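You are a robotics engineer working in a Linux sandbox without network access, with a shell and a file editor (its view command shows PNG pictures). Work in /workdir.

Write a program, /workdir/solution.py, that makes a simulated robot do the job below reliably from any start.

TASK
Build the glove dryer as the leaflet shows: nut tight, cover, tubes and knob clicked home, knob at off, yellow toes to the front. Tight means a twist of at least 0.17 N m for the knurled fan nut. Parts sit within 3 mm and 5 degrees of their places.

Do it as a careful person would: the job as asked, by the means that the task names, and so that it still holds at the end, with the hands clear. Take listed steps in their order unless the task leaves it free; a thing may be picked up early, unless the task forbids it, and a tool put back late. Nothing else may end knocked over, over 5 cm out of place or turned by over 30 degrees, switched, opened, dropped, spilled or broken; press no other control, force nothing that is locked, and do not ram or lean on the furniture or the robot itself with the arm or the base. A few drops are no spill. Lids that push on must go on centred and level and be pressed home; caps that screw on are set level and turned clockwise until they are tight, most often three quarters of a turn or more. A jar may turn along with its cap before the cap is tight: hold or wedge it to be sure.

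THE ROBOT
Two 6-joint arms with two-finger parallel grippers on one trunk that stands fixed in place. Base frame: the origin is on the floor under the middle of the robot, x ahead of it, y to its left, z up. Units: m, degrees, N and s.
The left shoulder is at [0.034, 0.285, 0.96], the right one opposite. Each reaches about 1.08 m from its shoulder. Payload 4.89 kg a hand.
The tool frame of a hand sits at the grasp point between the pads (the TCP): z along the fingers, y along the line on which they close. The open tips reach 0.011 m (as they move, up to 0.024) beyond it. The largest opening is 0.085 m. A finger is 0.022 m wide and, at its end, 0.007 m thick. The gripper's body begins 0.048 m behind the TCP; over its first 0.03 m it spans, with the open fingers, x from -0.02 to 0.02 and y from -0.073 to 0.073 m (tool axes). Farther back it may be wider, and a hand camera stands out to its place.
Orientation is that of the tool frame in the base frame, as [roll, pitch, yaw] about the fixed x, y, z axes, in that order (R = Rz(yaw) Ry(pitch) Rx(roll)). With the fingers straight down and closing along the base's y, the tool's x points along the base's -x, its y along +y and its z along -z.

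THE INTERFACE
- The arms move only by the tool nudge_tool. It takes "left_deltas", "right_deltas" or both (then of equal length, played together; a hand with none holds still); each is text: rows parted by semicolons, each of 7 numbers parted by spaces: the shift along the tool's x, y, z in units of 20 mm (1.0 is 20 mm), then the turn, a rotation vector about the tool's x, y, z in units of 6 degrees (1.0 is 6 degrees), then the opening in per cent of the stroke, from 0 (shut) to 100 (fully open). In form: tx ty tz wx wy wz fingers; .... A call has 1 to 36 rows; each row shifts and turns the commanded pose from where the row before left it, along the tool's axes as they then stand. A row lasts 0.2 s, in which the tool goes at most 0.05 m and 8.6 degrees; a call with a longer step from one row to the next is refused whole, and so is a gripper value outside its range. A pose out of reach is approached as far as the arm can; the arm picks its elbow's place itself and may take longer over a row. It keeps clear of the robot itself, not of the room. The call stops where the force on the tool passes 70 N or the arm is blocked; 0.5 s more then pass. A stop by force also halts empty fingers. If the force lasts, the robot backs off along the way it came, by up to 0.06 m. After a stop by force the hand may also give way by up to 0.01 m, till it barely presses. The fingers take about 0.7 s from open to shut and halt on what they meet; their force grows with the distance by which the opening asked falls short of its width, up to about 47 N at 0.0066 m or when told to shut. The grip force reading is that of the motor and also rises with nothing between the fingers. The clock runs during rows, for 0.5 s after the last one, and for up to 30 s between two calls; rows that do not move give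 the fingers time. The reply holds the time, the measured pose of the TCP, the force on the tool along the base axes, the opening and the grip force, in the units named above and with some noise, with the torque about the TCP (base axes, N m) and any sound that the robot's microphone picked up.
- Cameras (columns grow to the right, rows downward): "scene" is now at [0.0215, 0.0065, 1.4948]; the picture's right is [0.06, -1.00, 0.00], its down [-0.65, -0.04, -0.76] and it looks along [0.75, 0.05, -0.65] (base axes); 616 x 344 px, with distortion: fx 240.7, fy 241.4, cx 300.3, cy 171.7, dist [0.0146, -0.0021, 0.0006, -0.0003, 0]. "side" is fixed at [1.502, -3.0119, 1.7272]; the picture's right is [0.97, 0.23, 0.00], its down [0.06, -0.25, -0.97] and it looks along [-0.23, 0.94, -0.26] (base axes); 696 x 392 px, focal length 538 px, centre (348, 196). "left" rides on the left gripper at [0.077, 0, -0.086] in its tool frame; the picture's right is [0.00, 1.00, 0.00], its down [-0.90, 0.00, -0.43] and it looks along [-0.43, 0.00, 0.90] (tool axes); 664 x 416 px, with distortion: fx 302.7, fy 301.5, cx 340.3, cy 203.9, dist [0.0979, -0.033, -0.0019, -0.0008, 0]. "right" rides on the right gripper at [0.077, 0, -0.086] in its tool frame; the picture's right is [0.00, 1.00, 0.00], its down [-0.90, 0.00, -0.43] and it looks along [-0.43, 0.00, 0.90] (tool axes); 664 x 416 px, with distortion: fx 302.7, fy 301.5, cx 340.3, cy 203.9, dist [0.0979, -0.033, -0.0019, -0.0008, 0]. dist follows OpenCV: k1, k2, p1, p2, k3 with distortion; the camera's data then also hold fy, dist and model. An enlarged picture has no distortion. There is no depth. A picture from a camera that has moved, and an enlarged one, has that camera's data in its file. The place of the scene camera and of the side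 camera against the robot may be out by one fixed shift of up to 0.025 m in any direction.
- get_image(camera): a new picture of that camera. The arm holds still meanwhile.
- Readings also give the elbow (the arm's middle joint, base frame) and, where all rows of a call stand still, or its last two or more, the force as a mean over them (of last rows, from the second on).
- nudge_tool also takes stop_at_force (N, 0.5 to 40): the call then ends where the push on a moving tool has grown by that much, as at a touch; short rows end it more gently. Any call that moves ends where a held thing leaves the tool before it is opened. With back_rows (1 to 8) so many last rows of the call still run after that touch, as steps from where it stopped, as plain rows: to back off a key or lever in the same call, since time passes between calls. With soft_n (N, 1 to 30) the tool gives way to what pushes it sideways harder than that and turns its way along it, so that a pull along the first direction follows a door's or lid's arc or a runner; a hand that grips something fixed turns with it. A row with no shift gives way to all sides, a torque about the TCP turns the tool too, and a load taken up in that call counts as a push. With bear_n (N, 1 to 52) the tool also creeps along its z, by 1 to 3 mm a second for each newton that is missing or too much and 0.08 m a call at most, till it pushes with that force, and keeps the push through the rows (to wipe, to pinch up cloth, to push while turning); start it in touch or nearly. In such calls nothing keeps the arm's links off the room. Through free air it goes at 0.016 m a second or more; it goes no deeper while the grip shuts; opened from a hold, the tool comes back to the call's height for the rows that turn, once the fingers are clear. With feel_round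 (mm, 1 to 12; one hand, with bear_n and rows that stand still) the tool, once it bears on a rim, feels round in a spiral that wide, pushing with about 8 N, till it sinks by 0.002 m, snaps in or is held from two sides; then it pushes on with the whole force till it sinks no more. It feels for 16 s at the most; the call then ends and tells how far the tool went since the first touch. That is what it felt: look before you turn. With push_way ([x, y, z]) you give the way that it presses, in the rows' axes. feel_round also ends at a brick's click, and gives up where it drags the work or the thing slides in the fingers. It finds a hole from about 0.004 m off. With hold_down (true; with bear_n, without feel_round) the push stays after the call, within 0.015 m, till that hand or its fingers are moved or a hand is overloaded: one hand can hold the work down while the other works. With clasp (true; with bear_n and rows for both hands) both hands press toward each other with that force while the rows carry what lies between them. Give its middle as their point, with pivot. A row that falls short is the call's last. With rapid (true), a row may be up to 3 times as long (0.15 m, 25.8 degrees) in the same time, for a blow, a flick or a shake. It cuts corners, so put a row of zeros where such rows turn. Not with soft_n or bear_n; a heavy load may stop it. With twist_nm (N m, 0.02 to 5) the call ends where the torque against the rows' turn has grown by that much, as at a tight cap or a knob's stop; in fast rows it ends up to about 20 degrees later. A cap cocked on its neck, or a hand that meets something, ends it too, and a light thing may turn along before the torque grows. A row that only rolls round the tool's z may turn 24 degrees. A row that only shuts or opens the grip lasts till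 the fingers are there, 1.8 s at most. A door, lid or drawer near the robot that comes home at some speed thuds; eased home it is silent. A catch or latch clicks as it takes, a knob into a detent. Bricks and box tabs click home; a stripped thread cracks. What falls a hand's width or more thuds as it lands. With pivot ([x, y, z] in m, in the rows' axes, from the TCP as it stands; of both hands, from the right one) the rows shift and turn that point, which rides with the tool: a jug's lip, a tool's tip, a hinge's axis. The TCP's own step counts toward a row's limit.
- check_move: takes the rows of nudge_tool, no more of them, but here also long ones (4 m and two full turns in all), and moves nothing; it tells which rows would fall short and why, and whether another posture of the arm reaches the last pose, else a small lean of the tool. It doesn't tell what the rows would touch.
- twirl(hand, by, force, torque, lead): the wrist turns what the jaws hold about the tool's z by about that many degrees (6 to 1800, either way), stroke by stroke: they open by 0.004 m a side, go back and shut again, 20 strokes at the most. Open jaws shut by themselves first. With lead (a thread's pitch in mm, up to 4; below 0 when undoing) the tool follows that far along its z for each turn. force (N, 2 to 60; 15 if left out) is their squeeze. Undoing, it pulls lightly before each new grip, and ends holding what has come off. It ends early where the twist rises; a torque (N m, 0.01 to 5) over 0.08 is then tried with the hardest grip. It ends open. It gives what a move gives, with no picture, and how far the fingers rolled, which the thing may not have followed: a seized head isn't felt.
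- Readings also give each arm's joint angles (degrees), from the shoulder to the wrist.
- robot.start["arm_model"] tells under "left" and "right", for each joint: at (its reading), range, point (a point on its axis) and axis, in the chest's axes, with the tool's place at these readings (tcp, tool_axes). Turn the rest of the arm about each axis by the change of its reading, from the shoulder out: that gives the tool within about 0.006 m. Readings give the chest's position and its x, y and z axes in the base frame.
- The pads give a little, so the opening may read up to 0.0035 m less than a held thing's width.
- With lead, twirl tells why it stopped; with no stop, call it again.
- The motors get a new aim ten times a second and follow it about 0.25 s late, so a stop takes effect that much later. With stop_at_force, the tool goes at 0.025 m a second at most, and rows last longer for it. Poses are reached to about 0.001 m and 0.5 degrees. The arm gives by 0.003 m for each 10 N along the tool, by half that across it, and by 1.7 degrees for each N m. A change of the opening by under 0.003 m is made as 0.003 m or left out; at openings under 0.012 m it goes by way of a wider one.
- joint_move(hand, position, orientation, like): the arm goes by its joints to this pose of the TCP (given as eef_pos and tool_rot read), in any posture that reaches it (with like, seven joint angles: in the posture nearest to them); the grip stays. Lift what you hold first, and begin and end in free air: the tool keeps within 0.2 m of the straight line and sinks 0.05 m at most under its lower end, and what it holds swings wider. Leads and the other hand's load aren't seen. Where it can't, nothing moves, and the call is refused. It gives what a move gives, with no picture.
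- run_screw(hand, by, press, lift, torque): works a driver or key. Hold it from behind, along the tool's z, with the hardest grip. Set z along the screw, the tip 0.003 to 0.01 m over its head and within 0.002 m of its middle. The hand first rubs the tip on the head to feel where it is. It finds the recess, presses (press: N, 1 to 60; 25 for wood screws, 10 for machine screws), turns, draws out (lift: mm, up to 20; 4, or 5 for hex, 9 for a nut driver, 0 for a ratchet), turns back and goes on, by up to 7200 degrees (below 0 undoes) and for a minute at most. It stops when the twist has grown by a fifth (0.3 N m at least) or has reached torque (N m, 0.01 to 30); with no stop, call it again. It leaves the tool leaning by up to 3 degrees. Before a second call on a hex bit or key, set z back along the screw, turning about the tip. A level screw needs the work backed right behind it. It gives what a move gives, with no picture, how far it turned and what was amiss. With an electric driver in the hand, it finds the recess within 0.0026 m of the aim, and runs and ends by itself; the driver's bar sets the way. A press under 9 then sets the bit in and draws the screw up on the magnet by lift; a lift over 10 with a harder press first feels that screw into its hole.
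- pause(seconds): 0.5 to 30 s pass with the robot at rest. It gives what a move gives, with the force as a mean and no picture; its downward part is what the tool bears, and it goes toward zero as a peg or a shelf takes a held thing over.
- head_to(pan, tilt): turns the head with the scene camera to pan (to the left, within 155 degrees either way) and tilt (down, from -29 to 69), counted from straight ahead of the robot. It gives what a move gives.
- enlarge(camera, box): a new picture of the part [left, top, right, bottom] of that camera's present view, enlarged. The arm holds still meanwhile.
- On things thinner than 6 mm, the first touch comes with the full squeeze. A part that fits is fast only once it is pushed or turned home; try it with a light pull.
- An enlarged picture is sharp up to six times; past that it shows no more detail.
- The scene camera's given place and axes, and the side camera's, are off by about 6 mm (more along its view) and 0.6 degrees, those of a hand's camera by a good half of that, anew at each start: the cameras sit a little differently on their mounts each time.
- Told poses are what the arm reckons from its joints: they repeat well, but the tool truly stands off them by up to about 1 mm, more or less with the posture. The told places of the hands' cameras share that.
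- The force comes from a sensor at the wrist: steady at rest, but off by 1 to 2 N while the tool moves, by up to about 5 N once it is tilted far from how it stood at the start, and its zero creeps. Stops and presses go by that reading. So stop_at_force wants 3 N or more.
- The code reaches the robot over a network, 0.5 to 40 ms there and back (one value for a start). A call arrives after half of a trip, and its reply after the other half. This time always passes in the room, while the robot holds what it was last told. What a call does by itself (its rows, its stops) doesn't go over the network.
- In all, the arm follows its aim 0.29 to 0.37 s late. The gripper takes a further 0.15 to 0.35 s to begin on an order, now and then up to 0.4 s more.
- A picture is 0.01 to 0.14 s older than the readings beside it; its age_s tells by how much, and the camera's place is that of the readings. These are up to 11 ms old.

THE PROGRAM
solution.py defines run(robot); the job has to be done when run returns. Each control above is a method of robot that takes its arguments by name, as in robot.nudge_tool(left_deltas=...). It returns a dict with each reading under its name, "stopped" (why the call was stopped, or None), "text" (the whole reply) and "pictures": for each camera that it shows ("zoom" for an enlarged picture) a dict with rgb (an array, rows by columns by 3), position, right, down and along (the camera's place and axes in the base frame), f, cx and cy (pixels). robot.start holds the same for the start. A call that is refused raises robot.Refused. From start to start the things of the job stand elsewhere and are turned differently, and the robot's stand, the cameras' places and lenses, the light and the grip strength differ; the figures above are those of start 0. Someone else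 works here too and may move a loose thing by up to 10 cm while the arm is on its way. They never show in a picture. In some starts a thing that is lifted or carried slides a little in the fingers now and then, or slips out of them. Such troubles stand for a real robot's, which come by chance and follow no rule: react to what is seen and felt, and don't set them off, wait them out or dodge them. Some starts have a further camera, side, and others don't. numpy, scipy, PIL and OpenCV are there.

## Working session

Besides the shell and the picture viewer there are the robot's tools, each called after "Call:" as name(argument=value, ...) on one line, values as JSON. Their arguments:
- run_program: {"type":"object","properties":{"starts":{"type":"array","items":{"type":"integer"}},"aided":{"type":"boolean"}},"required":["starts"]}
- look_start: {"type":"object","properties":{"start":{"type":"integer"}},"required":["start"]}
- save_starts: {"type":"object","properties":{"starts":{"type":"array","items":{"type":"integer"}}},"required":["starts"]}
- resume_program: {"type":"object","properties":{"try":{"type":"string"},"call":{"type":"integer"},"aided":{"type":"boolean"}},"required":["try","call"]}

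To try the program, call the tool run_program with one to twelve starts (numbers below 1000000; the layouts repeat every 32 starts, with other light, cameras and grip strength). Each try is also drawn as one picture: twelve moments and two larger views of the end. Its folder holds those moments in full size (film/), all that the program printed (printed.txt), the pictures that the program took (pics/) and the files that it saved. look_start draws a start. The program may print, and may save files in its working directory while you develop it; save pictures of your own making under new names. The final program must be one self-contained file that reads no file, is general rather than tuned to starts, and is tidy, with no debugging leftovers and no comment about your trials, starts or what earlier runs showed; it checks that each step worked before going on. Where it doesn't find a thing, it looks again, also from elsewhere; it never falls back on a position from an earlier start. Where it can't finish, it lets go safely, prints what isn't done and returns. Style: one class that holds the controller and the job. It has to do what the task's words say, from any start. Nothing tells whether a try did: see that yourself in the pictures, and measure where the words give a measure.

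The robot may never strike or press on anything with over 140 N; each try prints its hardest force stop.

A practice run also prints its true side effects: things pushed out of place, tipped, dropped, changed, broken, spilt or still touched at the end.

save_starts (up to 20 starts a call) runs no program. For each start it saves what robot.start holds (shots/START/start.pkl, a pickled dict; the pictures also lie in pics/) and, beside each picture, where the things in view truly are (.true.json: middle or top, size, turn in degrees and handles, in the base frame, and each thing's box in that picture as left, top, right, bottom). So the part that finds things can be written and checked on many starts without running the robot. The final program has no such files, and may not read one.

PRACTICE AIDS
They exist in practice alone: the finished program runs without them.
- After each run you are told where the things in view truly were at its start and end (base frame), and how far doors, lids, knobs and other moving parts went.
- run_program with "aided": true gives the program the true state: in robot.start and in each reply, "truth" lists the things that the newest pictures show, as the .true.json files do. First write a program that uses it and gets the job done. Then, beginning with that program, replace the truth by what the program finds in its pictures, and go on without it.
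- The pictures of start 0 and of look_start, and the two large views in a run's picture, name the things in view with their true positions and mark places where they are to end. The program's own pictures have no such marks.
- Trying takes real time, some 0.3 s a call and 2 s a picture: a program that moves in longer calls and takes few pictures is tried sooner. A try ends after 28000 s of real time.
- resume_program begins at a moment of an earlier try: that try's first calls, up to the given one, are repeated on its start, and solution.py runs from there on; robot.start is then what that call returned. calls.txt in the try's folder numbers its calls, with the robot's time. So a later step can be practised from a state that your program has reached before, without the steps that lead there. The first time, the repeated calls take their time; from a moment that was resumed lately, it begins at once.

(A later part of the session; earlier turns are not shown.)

```bash
cd /workdir && cat src/e_plan.py src/a_geom.py
```

```text
# --------------------------------------------------------------------------------------
# Planning grips and routes. A scene has the map of the table and the lumps that stand on it.
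# --------------------------------------------------------------------------------------

CLUTTER_HEIGHT, LEAFLET_HEIGHT, LEAFLET_LEAN = 0.065, 0.31, 0.2
ARM_RADIUS, MOVE_COST = 0.058, 2.5


def room_at(scene, points, radii=0.0):
    """The room between balls and the things on the table. Unknown clutter never quite rules a place out."""
    height = points[..., 2] - scene.table.height
    leaflet = np.maximum(cell_values(scene.table.leaflet, points) + LEAFLET_LEAN * height, height - LEAFLET_HEIGHT)
    clutter = np.maximum(cell_values(scene.table.clutter, points), height - CLUTTER_HEIGHT)
    return np.minimum(np.minimum(distance_to(scene.lumps, points), leaflet) - radii, np.maximum(clutter - radii, 3 * MM))


def clearances(scene, tools, chains, balls):
    """For each tool pose the room left round the finger ends, and round the rest of the hand and arm."""
    forearm = [share * chains[:, 0] + (1 - share) * chains[:, 1] for share in (0.2, 0.4, 0.7)]
    centres = np.concatenate([apply(tools, balls[..., :3]), chains, np.stack(forearm, 1)], 1)
    radii = np.concatenate([np.broadcast_to(balls[..., 3], (len(tools), balls.shape[-2])),
                            np.full((len(tools), 7), ARM_RADIUS)], 1)
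    over_table = centres[..., 2] - radii - scene.table.height
    # The finger ends may come closer to what is under them than to what is beside them.
    centres[:, :FINGER_BALLS, 2] += 5 * MM
    room = room_at(scene, centres, radii)
    fingers = np.where(over_table[:, :FINGER_BALLS] > 0.5 * MM, room[:, :FINGER_BALLS], 0)
    return fingers.min(1), np.minimum(room, over_table)[:, FINGER_BALLS:].min(1)


def shortfall(values, enough, scale):
    return (np.maximum(enough - values, 0) / scale) ** 2


def tool_costs(scene, hand, tools, holds, lift):
    """How awkward it is to come to each tool pose with its grip and to lift from there; infinite if it can't be done."""
    backs = np.array([(0, grip.clear / 2, grip.clear, grip.back) for grip in holds]).T
    stations = np.concatenate([[shift(0, 0, lift) @ tools], tools @ shift(0, 0, -backs)])
    joints, usable, chains = solve_arm(hand, stations)
    costs, usable = np.full(len(tools), np.inf), np.flatnonzero(usable[:-1].all(0))
    if len(usable):
        balls, joints = np.stack([holds[k].balls for k in usable]), joints[0, usable]
        fingers, body = np.min([clearances(scene, at[usable], chain[usable], balls) for at, chain in zip(stations, chains)], 0)
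        cost = (((180 - lean(tools[usable])) / 35) ** 2 + shortfall(joints[:, 2], 28, 12) + 0.001 * np.abs(joints[:, 5])
                + shortfall(-np.abs(joints[:, 5]), -150, 25) + shortfall(-np.abs(joints[:, 4] - 90), -45, 15)
                + shortfall(fingers, 7 * MM, 2.5 * MM) + shortfall(body, 18 * MM, 7 * MM))
        costs[usable] = np.where((fingers > 1.5 * MM) & (body > 2 * MM), cost, np.inf)
    return costs


def grip_costs(scene, hand, part_kind, holds, poses, lift, as_it_is=False):
    """For each pose of a part and each grip: how awkward it is, and which of the part's spins suits it best."""
    alike = poses[:, None] @ part_kind.spins[:1 if as_it_is else None]
    grip_poses = np.stack([grip.pose for grip in holds])
    jaws_slope, fingers_slope = (alike[..., 2, :3] @ grip_poses[:, :3, axis].T for axis in (1, 2))
    costs = np.full(jaws_slope.shape, np.inf)
    sensible = np.argwhere((np.abs(jaws_slope) < (0.9 if as_it_is else 0.4)) & (fingers_slope < -0.15))
    for first in range(0, len(sensible), 2000):
        pose, spin, grip = sensible[first:first + 2000].T
        costs[pose, spin, grip] = tool_costs(scene, hand, alike[pose, spin] @ grip_poses[grip], [holds[k] for k in grip], lift)
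    return costs.min(1), costs.argmin(1)


def options(scene, part_kind, poses, lift=0.014, holds=None):
    """grip_costs for these holds or all of a kind's grips, with the left hand and then with the right one."""
    holds = holds or part_kind.grips
    both = [grip_costs(scene, hand, part_kind, holds, poses, lift) for hand in HANDS]
    costs, spins = (np.concatenate(halves, 1) for halves in zip(*both))
    return Record(poses=poses, costs=costs + [grip.penalty for grip in holds * 2], spins=spins)


def best_hold(scene, part_kind, holds, poses, lift):
    """The hand and grip that suit a part best at all of these poses, and its first pose spun to suit; or None."""
    found = options(scene, part_kind, np.stack(poses), lift, holds)
    choice = np.argmin(found.costs.sum(0))
    if np.isinf(found.costs[:, choice]).any():
        return None
    return HANDS[choice // len(holds)], holds[choice % len(holds)], poses[0] @ part_kind.spins[found.spins[0, choice]]


def site_options(scene, place, base):
    found = options(scene, place.kind, (base @ place.pose)[None], place.travel + 5 * MM)
    if place.kind is NUT:
        found.costs[:, [lean(grip.pose) < 177 for grip in NUT.grips * 2]] = np.inf
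    return found


def resting_places(scene, part_kind, rest, count):
    """Poses in that rest on free spots of the table that both arms reach as well as may be."""
    points = grid_points(scene.table.height + 0.01)[::4, ::4].reshape(-1, 3)
    room = np.minimum(room_at(scene, points), cell_values(scene.table.edge, points) - 0.01)
    room -= norm(apply(rest.pose, part_kind.mesh.corners)[:, :2]).max()
    farther = np.maximum(*(norm((points - ARM_ROOT * [1, side, 1])[:, :2]) for side in (-1, 1)))
    worth = np.where(room > 0.012, 3 * np.minimum(room, 0.06) - np.maximum(farther, 0.78), -np.inf)
    spots = []
    while len(spots) < count and np.isfinite(worth.max()):
        spots.append(shift(*points[np.argmax(worth), :2], scene.table.height))
        worth[norm(points - spots[-1][:3, 3]) < 0.07] = -np.inf
    return (np.reshape(spots, (-1, 1, 4, 4)) @ turn("z", np.arange(0, rest.period or 1, 30)) @ rest.pose).reshape(-1, 4, 4)


def plan_move(scene, part, place, base, by_way_of_table=False):
    """The first move on the easiest way to bring a part to its place: straight there, or to a new grip."""
    part_kind = part.kind
    states = [options(scene, part_kind, part.pose[None], part.lift), site_options(scene, place, base)]
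    least = states[0].costs.min() + states[1].costs.min() + MOVE_COST
    move = first_move(part_kind, states, by_way_of_table)
    for rest, count in zip(part_kind.rests[:3], (6, 3, 3)):
        if move.cost > least + MOVE_COST * (1 if rest is part_kind.rests[0] else 1.8) and abs(lean(rest.pose) - 180) > 1:
            states.append(options(scene, part_kind, resting_places(scene, part_kind, rest, count)))
            move = first_move(part_kind, states, by_way_of_table)
    move.part, move.place = part, place if move.final else None
    return move


def first_move(part_kind, states, by_way_of_table):
    """The first link of the cheapest chain of grips that leads from the first state to the second."""
    poses, costs, spins = (np.concatenate([vars(state)[name] for state in states]) for name in ("poses", "costs", "spins"))
    shared = costs[:, np.isfinite(costs).sum(0) > 1]
    links = np.array([(row + shared).min(1, initial=np.inf) for row in shared]) + MOVE_COST
    links[:, 0] = np.inf
    if by_way_of_table:
        links[0, 1] = np.inf
    to_go = np.where(np.arange(len(costs)) == 1, 0, np.inf)
    for _ in range(3):
        to_go = np.minimum(to_go, (links + to_go).min(1))
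    target = np.argmin(links[0] + to_go)
    choice = np.argmin(costs[0] + costs[target])
    hand, grip = divmod(choice, len(part_kind.grips))
    start, end = (poses[state] @ part_kind.spins[spins[state, choice]] for state in (0, target))
    return Record(cost=links[0, target] + to_go[target], hand=HANDS[hand], grip=part_kind.grips[grip],
                  start=start, end=end, final=target == 1)


def raised(hand, pose, height, pull=0.0):
    """The pose lifted to that height and drawn toward the shoulder, by more if the reach calls for it."""
    inward = unit((as_right_arm(hand, shift(*ARM_ROOT))[:3, 3] - pose[:3, 3])[:2])
    pulls = pull + np.arange(0, 0.3, 0.004)
    poses = shift(pulls * inward[0], pulls * inward[1], max(height - pose[2, 3], 0)) @ pose
    return poses[np.argmax(solve_arm(hand, poses)[0][:, 2] > 12)]


def plan_route(scene, hand, start, goal, opening, cargo):
    """Poses to pass from start to goal, and the least room on the way. cargo: points of a held part."""
    balls = hand_balls(opening)

    def room_along(tools):
        _, usable, chains = solve_arm(hand, tools)
        room = np.minimum(*clearances(scene, tools, chains, balls))
        if len(cargo):
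            points = apply(tools, cargo)
            room = np.minimum(room, np.minimum(room_at(scene, points), points[..., 2] - scene.table.height).min(1))
        usable[[0, -1]] = True
        return np.where(usable, room, -1.0)

    routes = [[start, goal]] + [
        [start, raised(hand, start, scene.table.height + height, pull), raised(hand, goal, scene.table.height + height, pull), goal]
        for height in (0.12, 0.17, 0.22, 0.28, 0.34, 0.42)[0 if len(cargo) else 2:] for pull in (0.0, 0.07, 0.2)]
    best = None
    for route in routes:
        legs = [(first, second) for first, second in zip(route, route[1:]) if not np.allclose(first, second)]
        tools = np.concatenate([start[None]] + [
            blend(hand, *leg, np.linspace(0, 1, 2 + int(leg_length(hand, *leg) / 0.015))[1:]) for leg in legs])
        room = room_along(tools)
        gone = np.r_[0, np.cumsum(norm(np.diff(tools[:, :3, 3], axis=0)))]
        wanted = np.minimum(0.03, np.minimum(room[0] + 0.25 * gone, room[-1] + 0.25 * (gone[-1] - gone)))
        cost = gone[-1] + 0.05 * len(legs) + 0.1 * shortfall(room, wanted, 5 * MM).max() + 5 * (room.min() < 0)
        if best is None or cost < best.cost:
            best = Record(cost=cost, vias=route[1:-1], room=(room - np.minimum(wanted, 0)).min())
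        if np.all(room >= np.maximum(wanted - 1 * MM, 0)):
            break
    return best


def leg_length(hand, start, end):
    """How far the hand's outer parts travel between two poses."""
    turns = np.abs(np.subtract(*solve_arm(hand, np.stack([start, end]))[0][:, 3:])).sum()
    return norm(end[:3, 3] - start[:3, 3]) + 0.08 * np.radians(turns)


def outer_points(part_kind, pose):
    """A few points that span a part, for keeping it clear while it is carried."""
    ways = turn("z", np.arange(0, 360, 45))[:, :3, 0]
    points = []
    for place, (half_x, half_y, half_z, rounding) in lumps_at(pose, part_kind.lumps):
        round_about = np.sign(ways.round(3)) * [half_x - rounding, half_y - rounding, 0] + rounding * ways
        points += [apply(place, round_about + [0, 0, z]) for z in np.linspace(-half_z, half_z, 2 + int(half_z / 0.025))]
    return np.concatenate(points)
import functools
import itertools
from types import SimpleNamespace as Record

import cv2
import numpy as np
from scipy.spatial.transform import Rotation

MM = 0.001
HANDS = ("left", "right")


# --------------------------------------------------------------------------------------
# Poses: 4 x 4 matrices, angles in degrees. Most functions also take stacks of them.
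# --------------------------------------------------------------------------------------

def shift(x=0.0, y=0.0, z=0.0):
    x, y, z = np.broadcast_arrays(x, y, z)
    pose = np.tile(np.eye(4), x.shape + (1, 1))
    pose[..., :3, 3] = np.stack([x, y, z], -1)
    return pose


def turn(axis, degrees):
    angle = np.radians(degrees)
    i, j = {"x": (1, 2), "y": (2, 0), "z": (0, 1)}[axis]
    pose = np.tile(np.eye(4), np.shape(angle) + (1, 1))
    pose[..., i, i] = pose[..., j, j] = np.cos(angle)
    pose[..., j, i] = np.sin(angle)
    pose[..., i, j] = -np.sin(angle)
    return pose


def twist(values):
    """The pose with this shift (m) and rotation vector (degrees)."""
    pose = shift(*values[:3])
    pose[:3, :3] = Rotation.from_rotvec(values[3:6], degrees=True).as_matrix()
    return pose


def untwist(pose):
    return np.r_[pose[:3, 3], Rotation.from_matrix(pose[:3, :3]).as_rotvec(degrees=True)]


def inverse(pose):
    return np.linalg.inv(pose)


def apply(pose, points):
    """The points (n x 3) moved by a pose, or by each pose of a stack."""
    return np.asarray(points) @ np.swapaxes(pose[..., :3, :3], -1, -2) + pose[..., None, :3, 3]


def norm(vectors):
    return np.linalg.norm(vectors, axis=-1)


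def unit(vectors):
    return vectors / np.maximum(norm(vectors), 1e-12)[..., None]


def dot(first, second):
    return (first * second).sum(-1)


def wrap(degrees, period=360.0):
    return (degrees + period / 2) % period - period / 2


def heading(vector):
    return np.degrees(np.arctan2(vector[..., 1], vector[..., 0]))


def lean(pose):
    """The angle between a pose's z axis and the vertical."""
    return np.degrees(np.arccos(np.clip(pose[..., 2, 2], -1, 1)))


def level(pose):
    """The pose's turn without its lean."""
    return turn("z", heading(pose[:3, 0])) @ turn("x", 180 * (pose[2, 2] < 0))


def hand_down(yaw=0.0, tilt=0.0):
    """Fingers down, then tipped toward the heading yaw; the camera is on the side facing away."""
    return turn("z", yaw) @ turn("y", 180.0 - np.asarray(tilt, float))


# --------------------------------------------------------------------------------------
# The arms. The left one is the mirror image of the right one.
# --------------------------------------------------------------------------------------

ARM_ROOT = np.array([0.06, -0.42, 0.96])
UPPER_ARM, FOREARM, WRIST_ASIDE, WRIST_AHEAD, HAND_LENGTH = 0.425, 0.392, 0.134, 0.0998, 0.2422
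JOINT_LOW = np.array([-100.0, -60.0, 6.0, -40.0, 22.0, -171.0])
JOINT_HIGH = np.array([100.0, 105.0, 150.0, 265.0, 158.0, 171.0])
MIRROR = np.diag([1.0, -1.0, 1.0, 1.0])
UP = np.array([0.0, 0.0, 1.0])


def as_right_arm(hand, pose):
    return MIRROR @ pose @ MIRROR if hand == "left" else pose


def arm_plane(point, aside):
    """Swing angle and axes of the arm's plane when the point lies so far to the side of it."""
    offset = point - ARM_ROOT
    swing = np.arctan2(offset[..., 1], offset[..., 0]) - np.arcsin(
        np.clip(aside / np.maximum(norm(offset[..., :2]), 1e-6), -1, 1))
    ahead = np.stack([np.cos(swing), np.sin(swing), 0 * swing], -1)
    return swing, ahead, np.cross(UP, ahead)


def solve_arm(hand, pose):
    """Joint angles for tool poses, whether they are usable, and the chain of joint centres."""
    pose = as_right_arm(hand, pose)
    tool_x, tool_z = pose[..., :3, 0], pose[..., :3, 2]
    wrist3 = pose[..., :3, 3] - HAND_LENGTH * tool_z
    swing, ahead, left = arm_plane(wrist3, WRIST_ASIDE)
    bend = np.arccos(np.clip(dot(tool_z, left), -1, 1))
    pitch = np.arctan2(dot(tool_z, ahead), -tool_z[..., 2])
    link = np.cos(pitch)[..., None] * ahead + np.sin(pitch)[..., None] * UP
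    roll = np.arctan2(dot(np.cross(-link, tool_x), tool_z), dot(-link, tool_x))
    wrist2 = wrist3 - WRIST_AHEAD * link
    wrist1 = wrist2 - WRIST_ASIDE * left
    out, high = dot(wrist1 - ARM_ROOT, ahead), wrist1[..., 2] - ARM_ROOT[2]
    cosine = (out ** 2 + high ** 2 - UPPER_ARM ** 2 - FOREARM ** 2) / (2 * UPPER_ARM * FOREARM)
    elbow = np.arccos(np.clip(cosine, -1, 1))
    shoulder = np.arctan2(out, high) - np.arctan2(FOREARM * np.sin(elbow),
                                                  UPPER_ARM + FOREARM * np.cos(elbow))
    joints = np.degrees(np.stack([swing, shoulder, elbow, shoulder + elbow + pitch, bend, roll], -1))
    usable = ((joints > JOINT_LOW) & (joints < JOINT_HIGH)).all(-1)
    middle = ARM_ROOT + UPPER_ARM * (np.sin(shoulder)[..., None] * ahead + np.cos(shoulder)[..., None] * UP)
    chain = np.stack([middle, wrist1, wrist2, wrist3], -2)
    return joints, usable, chain * [1, -1, 1] if hand == "left" else chain


def blend(hand, start, end, shares):
    """Tool poses on the straight line from start to end, the wrist's joints turning evenly."""
    ends = np.stack([start, end])
    joints = solve_arm(hand, ends)[0]
    wrists = np.stack([joints[:, 3] - joints[:, 1] - joints[:, 2], joints[:, 4], joints[:, 5]], -1)
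    values = np.hstack([as_right_arm(hand, ends)[:, :3, 3], wrists])
    x, y, z, pitch, bend, roll = (values[0] + np.outer(shares, values[1] - values[0])).T
    swing = arm_plane(np.stack([x, y, z], -1), WRIST_ASIDE + HAND_LENGTH * np.cos(np.radians(bend)))[0]
    poses = shift(x, y, z) @ hand_down(np.degrees(swing), pitch) @ turn("x", bend - 90) @ turn("z", roll)
    return as_right_arm(hand, poses)
```

```bash
cd /workdir && cat src/d_find.py
```

```text
# --------------------------------------------------------------------------------------
# Finding parts in pictures
# --------------------------------------------------------------------------------------

TABLE_GUESS = 0.74
CELL, LAYER = 4 * MM, 8 * MM
GRID_CORNER, GRID_SIZE = np.array([0.3, -0.7]), (250, 350)


def ramp(values, zero, one):
    return np.clip((values - zero) / (one - zero), 0, 1)


def colour_maps(rgb):
    """How well each pixel suits each paint (0 to 255), judged against the wood of the table."""
    hue, _, value = cv2.split(cv2.cvtColor(rgb.astype(np.float32), cv2.COLOR_RGB2HSV))
    depth = (value - rgb.min(-1)) / (value + 25)
    woody = (np.abs(hue - 38) < 14) & (depth > 0.17) & (depth < 0.6) & (value > 130)
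    wood = [np.median(channel[woody]) for channel in (hue, depth, value)] if woody.mean() > 0.08 else [38, 0.35, 200]

    def hues(middle, half):
        return ramp(np.abs(wrap(hue - middle)), half + 3, half - 3)

    vivid = ramp(depth - wood[1], 0.1, 0.25)
    green = hues(130, 55) * ramp(depth, 0.05, 0.11)
    blue = hues(212, 23) * ramp(depth, 0.15, 0.3)
    plain = ramp(depth / wood[1], 0.8, 0.45) * (1 - green)
    maps = dict(green=green, blue=blue, plain=plain,
                purple=hues(292, 42) * ramp(depth, 0.1, 0.2),
                orange=hues(wood[0] - 19, 18) * vivid,
                yellow=np.maximum(hues(wood[0] + 15, 20) * vivid, hues(wood[0] + 22, 12) * ramp(depth, 0.12, 0.25)),
                red=hues(0, 16) * ramp(depth, 0.1, 0.3),
                dark=ramp(value / wood[2], 0.6, 0.4) * ramp(depth, 0.5, 0.3) * (1 - green),
                wood=hues(wood[0], 14) * (1 - plain) * (1 - vivid) * ramp(value / wood[2], 0.3, 0.5))
    return {paint: (255 * suits).astype(np.uint8) for paint, suits in maps.items()}


def make_view(picture, hand, tool, opening):
    """A hand camera's picture, prepared for fitting. Its pose is the told one until it is calibrated."""
    told = shift(*picture["position"])
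    told[:3, :3] = Rotation.from_matrix(np.stack([picture[axis] for axis in ("right", "down", "along")], -1)).as_matrix()
    rgb = np.ascontiguousarray(picture["rgb"])
    pyramid = {1: cv2.GaussianBlur(rgb, (0, 0), 0.6), 2: cv2.pyrDown(rgb)}
    for step in (4, 8):
        pyramid[step] = cv2.pyrDown(pyramid[step // 2])
    return Record(hand=hand, tool=tool, opening=opening, told=told, pose=told, pyramid=pyramid, colours=colour_maps(pyramid[2]),
                  focal=picture["f"], centre=np.array([picture["cx"], picture["cy"]]) - 0.5,
                  size=np.array(rgb.shape[1::-1]), fingers=apply(inverse(told) @ tool, finger_screens(opening)))


def screens_in(view, things):
    """The triangles that the fingers and these things (mesh, pose) turn toward a camera."""
    posed = [(mesh, inverse(view.pose) @ pose) for mesh, pose in things]
    return np.concatenate([view.fingers] + [apply(pose, mesh.triangles[facing(mesh, pose)]) for mesh, pose in posed])


def paint_match(mesh, pose, sightings):
    """How well the colours in the pictures suit the mesh's paints, each paint counting alike."""
    suits = {}
    for sighting in sightings:
        view, place = sighting.view, inverse(sighting.view.pose) @ pose
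        front = facing(mesh, place)
        walls = np.concatenate([apply(place, mesh.triangles[front]), sighting.screens])
        for paint in set(mesh.paints[front]) & set(view.colours):
            points = apply(place, surface_points(mesh, np.flatnonzero(front & (mesh.paints == paint)), 40)[0])
            pixels = project(view, points)
            pixels = pixels[in_sight(view, pixels) & ~covered(points, walls)]
            if len(pixels):
                suits.setdefault(paint, []).extend(sample(view.colours[paint], pixels / 2) / 255)
    return np.mean([np.mean(values) for values in suits.values()]) if suits else 0.0


def locate(mesh, pose, views, spread, steps, hiding=(), frame=None, count=160):
    """Refine a mesh's pose. spread is its doubt along and about the frame's axes (mm, degrees) and in size (%)."""
    centre = shift(*mesh.centre)
    frame = shift(*(pose @ centre)[:3, 3]) if frame is None else frame

    def pose_at(values):
        return frame @ twist(values) @ inverse(frame) @ pose

    def sighting(view):
        seen_from = inverse(view.pose)
        return Record(mesh=mesh, view=view, screens=screens_in(view, hiding), place=lambda values: (
            seen_from @ pose_at(values) @ centre @ np.diag([1 + values[6]] * 3 + [1]) @ inverse(centre)))

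    sightings = [sighting(view) for view in views]
    result = fit(sightings, np.maximum(spread, 0.01) * [MM, MM, MM, 1, 1, 1, 0.01], steps, count)
    result.pose = pose_at(result.values)
    result.match = paint_match(mesh, result.pose, sightings)
    result.score = result.support * (0.3 + 0.7 * result.match)
    return result


def turn_to_mark(pose, views):
    """The knob's pose turned so that its red mark lies where the pictures show it."""
    poses = pose @ turn("z", np.arange(0, 360, 6))
    mark = np.array([(0, along, 16) for along in (5, 7, 9, 11)]) * MM
    redness = sum(sample(view.colours["red"], project(view, apply(inverse(view.pose) @ poses, mark)) / 2).sum(1)
                  for view in views)
    return poses[np.argmax(redness + np.roll(redness, 1) + np.roll(redness, -1))] if redness.max() > 200 else pose


def best_views(views, mesh, pose, count):
    """The views that show most of a mesh, and show it largest."""
    def worth(view):
        points = apply(inverse(view.pose) @ pose, mesh.corners[::7])
        share = in_sight(view, project(view, points)).mean()
        return (share > 0.3) * share ** 2 * view.focal / norm(points).mean()

    return [view for view in sorted(views, key=worth, reverse=True)[:count] if worth(view) > 0]


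def seen_from_above(view, paint, height):
    """A colour map laid on the grid at that height, and which cells the picture covers."""
    grid = inverse(view.pose) @ shift(*GRID_CORNER, height)
    lens = np.array([[view.focal, 0, view.centre[0]], [0, view.focal, view.centre[1]], [0, 0, 2]])
    warp = lens @ np.stack([grid[:3, 0] * CELL, grid[:3, 1] * CELL, grid[:3, 3]], -1)
    both = cv2.merge([view.colours[paint], np.full_like(view.colours[paint], 255)])
    laid = cv2.warpPerspective(both, warp, GRID_SIZE, flags=cv2.INTER_LINEAR | cv2.WARP_INVERSE_MAP)
    xs, ys = (np.arange(size, dtype=np.float32) for size in GRID_SIZE)
    ahead = (warp[2, 0] * xs + warp[2, 2]) + (warp[2, 1] * ys)[:, None] > 0
    return laid[..., 0] * ahead / np.float32(255), laid[..., 1] * ahead / np.float32(255)


def colour_layer(views, paint, height):
    """For each cell at that height, the share of the views that show this paint there."""
    suits, seen = np.zeros((2, *GRID_SIZE[::-1]), np.float32)
    for view in views:
        more_suits, more_seen = seen_from_above(view, paint, height)
        suits += more_suits
        seen += more_seen
    return suits / (seen + 0.4)


def likely_poses(part_kind, rest, top, count):
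    """Poses on a level top at which the part's surface has its colour and the air round it has not."""
    mesh = part_kind.mesh
    corners = apply(rest.pose, mesh.corners)
    span = int((norm(corners[:, :2]).max() + 10 * MM) / CELL)
    heights = np.arange(LAYER / 2, corners[:, 2].max() + 10 * MM, LAYER)
    z, y, x = np.meshgrid(heights, *[np.arange(-span, span + 1) * CELL] * 2, indexing="ij")
    shown = (mesh.paints == part_kind.colour) & (mesh.normals @ rest.pose[2, :3] > -0.3)
    points, normals = surface_points(mesh, np.flatnonzero(shown), 3000)
    yaws = np.arange(0, rest.period or 1, 15)
    scores = []
    for yaw in yaws:
        pose = turn("z", yaw) @ rest.pose
        cells = np.floor(apply(pose, points - 2 * MM * normals) / [CELL, CELL, LAYER] + [span + 0.5, span + 0.5, 0])
        weights = np.zeros(x.shape, np.float32)
        np.add.at(weights, tuple(np.maximum(cells.T[::-1], 0).astype(int)), 1 / len(points))
        around = np.abs(distance_to(lumps_at(pose, part_kind.lumps), np.stack([x, y, z], -1)) - 7 * MM) < 4 * MM
        weights -= around / around.sum()
        scores.append(sum(cv2.filter2D(top.layer(part_kind.colour, level), -1, kernel)
                          for level, kernel in enumerate(weights)))
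    best, best_yaw = np.max(scores, 0) * top.free, yaws[np.argmax(scores, 0)]
    rows, columns = np.nonzero((best >= cv2.dilate(best, np.ones((9, 9)))) & (best > max(0.06, 0.35 * best.max())))
    return [shift(*GRID_CORNER + CELL * np.array([columns[k], rows[k]]), top.height)
            @ turn("z", best_yaw[rows[k], columns[k]]) @ rest.pose
            for k in np.argsort(-best[rows, columns])[:count]]


def level_top(views, height, paint, free=True):
    """A level top of that paint, with the colours seen in the layers over it and the cells where a part may rest."""
    layer = functools.lru_cache(40)(lambda colour, level: colour_layer(views, colour, height + (level + 0.5) * LAYER))
    return Record(height=height, layer=layer, free=free, bare=colour_layer(views, paint, height))


def find_base(views, dryer):
    """The base, with what is built onto it so far, in the views of a survey; None if it is not seen."""
    rest, table = Record(pose=np.eye(4), period=180), level_top(views, TABLE_GUESS, "wood")
    fits = [locate(dryer, pose @ turn("z", yaw), best_views(views, BASE.mesh, pose, 10),
                   [10, 10, 3, 0, 0, 5, 0], (8, 8, 4, 4, 2, 2), count=300)
            for pose in likely_poses(BASE, rest, table, 1) for yaw in (0, 180)]
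    best = max(fits, key=lambda result: result.support, default=None)
    return best if best and best.support > 0.25 else None


def calibrate(base_views, pad_views, base):
    """The base's pose, and how each hand's camera sits on its mount, from views of the base and the finger pads."""
    mounts = {hand: np.eye(4) for hand in HANDS}

    def base_at(values):
        return base @ twist(np.r_[values[:3], 0, 0, values[3]])

    def mount_at(values, hand):
        return mounts[hand] @ twist(values[4 + 6 * HANDS.index(hand):][:6])

    def sighting(view, mesh, screens, pose_at):
        return Record(mesh=mesh, view=view, screens=screens,
                      place=lambda values: inverse(view.told @ mount_at(values, view.hand)) @ pose_at(values))

    of_base = [sighting(view, BASE.mesh, view.fingers, base_at) for view in base_views]
    of_pads = [sighting(view, finger_pads(view.opening), view.fingers[:0], lambda _, view=view: view.tool) for view in pad_views]
    for sightings, steps in ((of_base, (8, 4, 2, 2)), (of_base + of_pads, (4, 2, 2, 1, 1))):
        values = fit(sightings, [5 * MM] * 3 + [2] + ([3 * MM] * 3 + [0.4] * 3) * 2, steps, 400).values
        base, mounts = base_at(values), {hand: mount_at(values, hand) for hand in HANDS}
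    return base, mounts


def cell_values(grid, points):
    """What a map of the table holds under these points."""
    columns, rows = np.moveaxis(np.rint((points[..., :2] - GRID_CORNER) / CELL).astype(int), -1, 0)
    return grid[np.clip(rows, 0, GRID_SIZE[1] - 1), np.clip(columns, 0, GRID_SIZE[0] - 1)]


def fence(points, margin):
    """Evenly spaced points on a line that runs round these flat points at that distance."""
    ways = turn("z", np.arange(0, 361, 15))[:, :2, 0]
    posts = points[np.argmax(points @ ways.T, 0)] + margin * ways
    along = np.r_[0, np.cumsum(norm(np.diff(posts, axis=0)))]
    return np.stack([np.interp(np.linspace(0, along[-1], 60), along, posts[:, k]) for k in (0, 1)], -1)


def stands_out(part_kind, pose, views):
    """The share of what lies just outside a part's outline that has another colour than the part."""
    alike = [1.0]
    for view in views:
        pixels = fence(project(view, apply(inverse(view.pose) @ pose, part_kind.mesh.corners)), 5)
        alike.extend(sample(view.colours[part_kind.colour], pixels / 2)[in_sight(view, pixels)] / 255)
    return 1 - np.mean(alike)


def loose(part_kind, pose, wobble=0, lift=0.014):
    """A loose part. wobble is the doubt about its lean (degrees), lift how far it has to rise to be free."""
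    return Record(kind=part_kind, pose=pose, wobble=wobble, lift=lift, score=0.0)


def doubt_about(part):
    """The spread for locating a loose part near where it is believed to be."""
    turns = part.kind.period or 10 < lean(part.pose) < 170
    return [3, 3, part.wobble / 2, part.wobble, part.wobble, 6 * bool(turns), 1.5]


def find_parts(views, places, dryer, known, doubted, anywhere):
    """A loose part for each of these places. Those known are looked for where they were.

    The others are looked for as parts are laid out on a table or, with anywhere, also fallen over or on
    the dryer. A find counts for less where a close look has failed to show such a part (doubted).
    """
    found, missing = [], [place.kind for place in places]

    def accept(candidates):
        candidates = list(candidates)
        for part, other in itertools.product(candidates, doubted):
            if part.kind is other.kind and norm((part.pose - other.pose)[:3, 3]) < 8 * MM:
                part.score *= 0.7
        for part in sorted(candidates, key=lambda part: -part.score * (1.15 if part.kind is LONG_TUBE else 1)):
            index = next((k for k, other in enumerate(missing) if other is part.kind), None)
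            if part.score > 0.25 and index is not None and not any(overlap(part, other) for other in found):
                found.append(part)
                del missing[index]

    accept(examine(part, views, dryer) for part in known)
    height = dryer.pose[2, 3]
    over_table, over_deck = (distance_to(dryer.lumps, grid_points(height + up * MM)) for up in (10, DECK + 10))
    tops = [level_top(views, height, "wood", over_table > 5 * MM)]
    if anywhere and missing:
        tops.append(level_top(views, height + DECK * MM, "green", (over_table < 0) & (over_deck > 3 * MM)))
    guesses = []
    for part_kind in {entry.name: entry for entry in missing}.values():
        rests = part_kind.rests if anywhere or part_kind in (SHORT_TUBE, LONG_TUBE) else part_kind.rests[:1]
        for top, rest in itertools.product(tops, rests):
            for pose in likely_poses(part_kind, rest, top, 30):
                ground = cell_values(top.bare, fence(apply(pose, part_kind.mesh.corners)[:, :2], 12 * MM))
                trust = ramp(np.mean(ground > 0.2), 0.25, 0.65) if top is tops[0] else 0.9
                guesses.append((loose(part_kind, pose, rest.wobble), trust * (1 if rest is rests[0] else 0.95)))
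        guesses += [(loose(part_kind, dryer.pose @ place.pose @ shift(0, 0, up), 4, place.travel + 0.012), 0.95)
                    for place in places if anywhere and place.kind is part_kind for up in (0, place.travel)]
    accept(examine(part, views, dryer, trust) for part, trust in guesses
           if trust > 0.4 and not any(overlap(part, other) for other in found))
    return found


def examine(part, views, dryer, trust=1.0):
    """A part fitted to the views of a survey, near a pose at which it may rest."""
    part_kind, pose, mesh, hiding = part.kind, part.pose, part.kind.mesh, [(dryer.mesh, dryer.pose)]
    views, starts = best_views(views, mesh, pose, 6), [pose]
    if part_kind is BOOT and not 10 < lean(pose) < 170:
        starts = pose @ turn("z", np.arange(0, 360, 30))
    elif mesh.centre[2] > 35 * MM and 45 < lean(pose) < 135 and stands_out(part_kind, pose, views) > 0.5:
        starts = pose @ shift(0, 0, np.arange(-24, 25, 12) * MM)
    spread = np.multiply(doubt_about(part), [1.3] * 6 + [0])
    result = max((locate(mesh, start, views, spread, (2, 2), hiding, count=80) for start in starts),
                 key=lambda result: result.score * stands_out(part_kind, result.pose, views))
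    if result.match > 0.2:
        pose = turn_to_mark(result.pose, views) if part_kind is KNOB else result.pose
        result = locate(mesh, pose, views, doubt_about(part), (1, 1), hiding, count=80)
    found = loose(part_kind, result.pose, part.wobble, part.lift)
    found.score = result.score * trust * min(1.0, result.seen / 60) * ramp(stands_out(part_kind, result.pose, views), 0.2, 0.9)
    return found


def best_fit(mesh, starts, views, spread, **options):
    return max((locate(mesh, start, views, spread, (2, 2, 1, 1), count=200, **options) for start in starts),
               key=lambda result: result.score)


def find_in_hand(part_kind, pose, view):
    """A held part, which may have slid down or swung round between the pads."""
    mesh, pinch = part_kind.mesh, view.tool @ shift(0, 0, 0.015)
    across = unit(np.cross(pinch[:3, 1], UP))
    frame = pinch.copy()
    frame[:3, :3] = np.stack([across, np.cross(UP, across), UP], -1)
    slides = shift(0, 0, -np.arange(0, min(0.04, 1.6 * mesh.centre[2]), 0.006)) @ pose
    best = best_fit(mesh, [pose], [view], [1.2, 0.5, 0, 0.3, 0.3, 0.3, 3], frame=frame)
    slid = best_fit(mesh, slides, [view], [0.7, 0.5, 3, 0.3, 2, 0.3, 3], frame=frame)
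    change = inverse(frame) @ slid.pose @ inverse(pose) @ frame
    if (change[2, 3] < -3 * MM or lean(change) > 3.5) and slid.score > max(best.score - 0.03, 0.35):
        best = slid
    if best.score < 0.4:
        swings = pinch @ turn("y", [-40, -30, -20, -10, 10, 20, 30, 40]) @ inverse(pinch)
        swung = best_fit(mesh, (swings[:, None] @ slides[::2]).reshape(-1, 4, 4), [view], [3, 0.5, 3, 0.3, 4, 0.3, 1], frame=frame)
        if swung.score > max(best.score + 0.12, 0.42):
            best = swung
    return best


def find_at_place(place, dryer, views):
    """A part at its place on the dryer, with how far it is beside and above it (m), leans and is turned (degrees)."""
    part_kind, pose, hiding = place.kind, dryer.pose @ place.pose, [(dryer.mesh, dryer.pose)]
    mesh, spread = part_kind.mesh, [0.8, 0.8, 3, 1, 1, 5 * bool(part_kind.period), 3]
    starts = pose @ shift(0, 0, np.arange(0, 0.001 if place.fast else place.travel + 0.004, 0.006))
    if part_kind is KNOB:
        starts = [turn_to_mark(start, views) for start in starts]
    best = best_fit(mesh, starts, views, spread, hiding=hiding)
    if part_kind in (GLOVE, BOOT) and best.score < 0.45:
        best = best_fit(mesh, [best.pose, *pose @ turn("z", np.arange(15, part_kind.period, 15))], views, spread, hiding=hiding)
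    miss = inverse(pose) @ best.pose
    offset = apply(miss, [mesh.centre])[0] - mesh.centre
    best.beside, best.above, best.leans = norm(offset[:2]), offset[2], lean(miss)
    best.turned = wrap(heading(miss[:3, 0]), part_kind.period) if part_kind in (KNOB, GLOVE, BOOT) else 0.0
    return best


def overlap(first, second):
    def reaches_into(part, other):
        core = (part.kind.mesh.corners + part.kind.mesh.centre) / 2
        return distance_to(lumps_at(other.pose, other.kind.lumps), apply(part.pose, core)).min() < 0

    return reaches_into(first, second) or reaches_into(second, first)


def grid_points(height):
    rows, columns = np.indices(GRID_SIZE[::-1])
    return np.stack([*(GRID_CORNER + CELL * np.stack([columns, rows], -1)).transpose(2, 0, 1), 0 * rows + height], -1)


def distance_map(region):
    """The distance from each cell to a region of cells; below zero inside it."""
    inside, outside = (cv2.distanceTransform(cells.astype(np.uint8), cv2.DIST_L2, 5) for cells in (region, ~region))
    return np.clip((outside - inside) * CELL, -1, 1)


def largest_patch(cells):
    count, labels, facts, _ = cv2.connectedComponentsWithStats(cells.astype(np.uint8))
    return labels == 1 + np.argmax(facts[1:, cv2.CC_STAT_AREA]) if count > 1 else cells


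def wide_patches(cells, width):
    return cv2.morphologyEx(cells.astype(np.uint8), cv2.MORPH_OPEN, np.ones((width, width))) > 0


def hull_of(cells):
    return cv2.fillConvexPoly(np.zeros(cells.shape, np.uint8), cv2.convexHull(np.argwhere(cells)[:, ::-1]), 1) > 0


def map_table(views, height, known):
    """Distances to the table's edge, to low things that are not among the known lumps, and to the leaflet."""
    wood, above = colour_layer(views, "wood", height), colour_layer(views, "wood", height + 0.04)
    gaps = distance_to(known, grid_points(height + 0.008))
    surely_top, maybe_top = (hull_of(largest_patch(wide_patches(cv2.blur(wood, (3, 3)) > share, 5)) | (gaps < -0.004))
                             for share in (0.7, 0.45))
    strange = gaps > 0.02
    hidden = wide_patches(strange & (cv2.blur(wood, (5, 5)) < 0.3), 11)
    leaflet = hidden & (distance_map(largest_patch(wide_patches(hidden & maybe_top, 7))) < 0.15)
    return Record(height=height, edge=distance_map(~surely_top), leaflet=distance_map(leaflet),
                  clutter=distance_map(wide_patches(strange & maybe_top & (above < 0.25), 2)))
```

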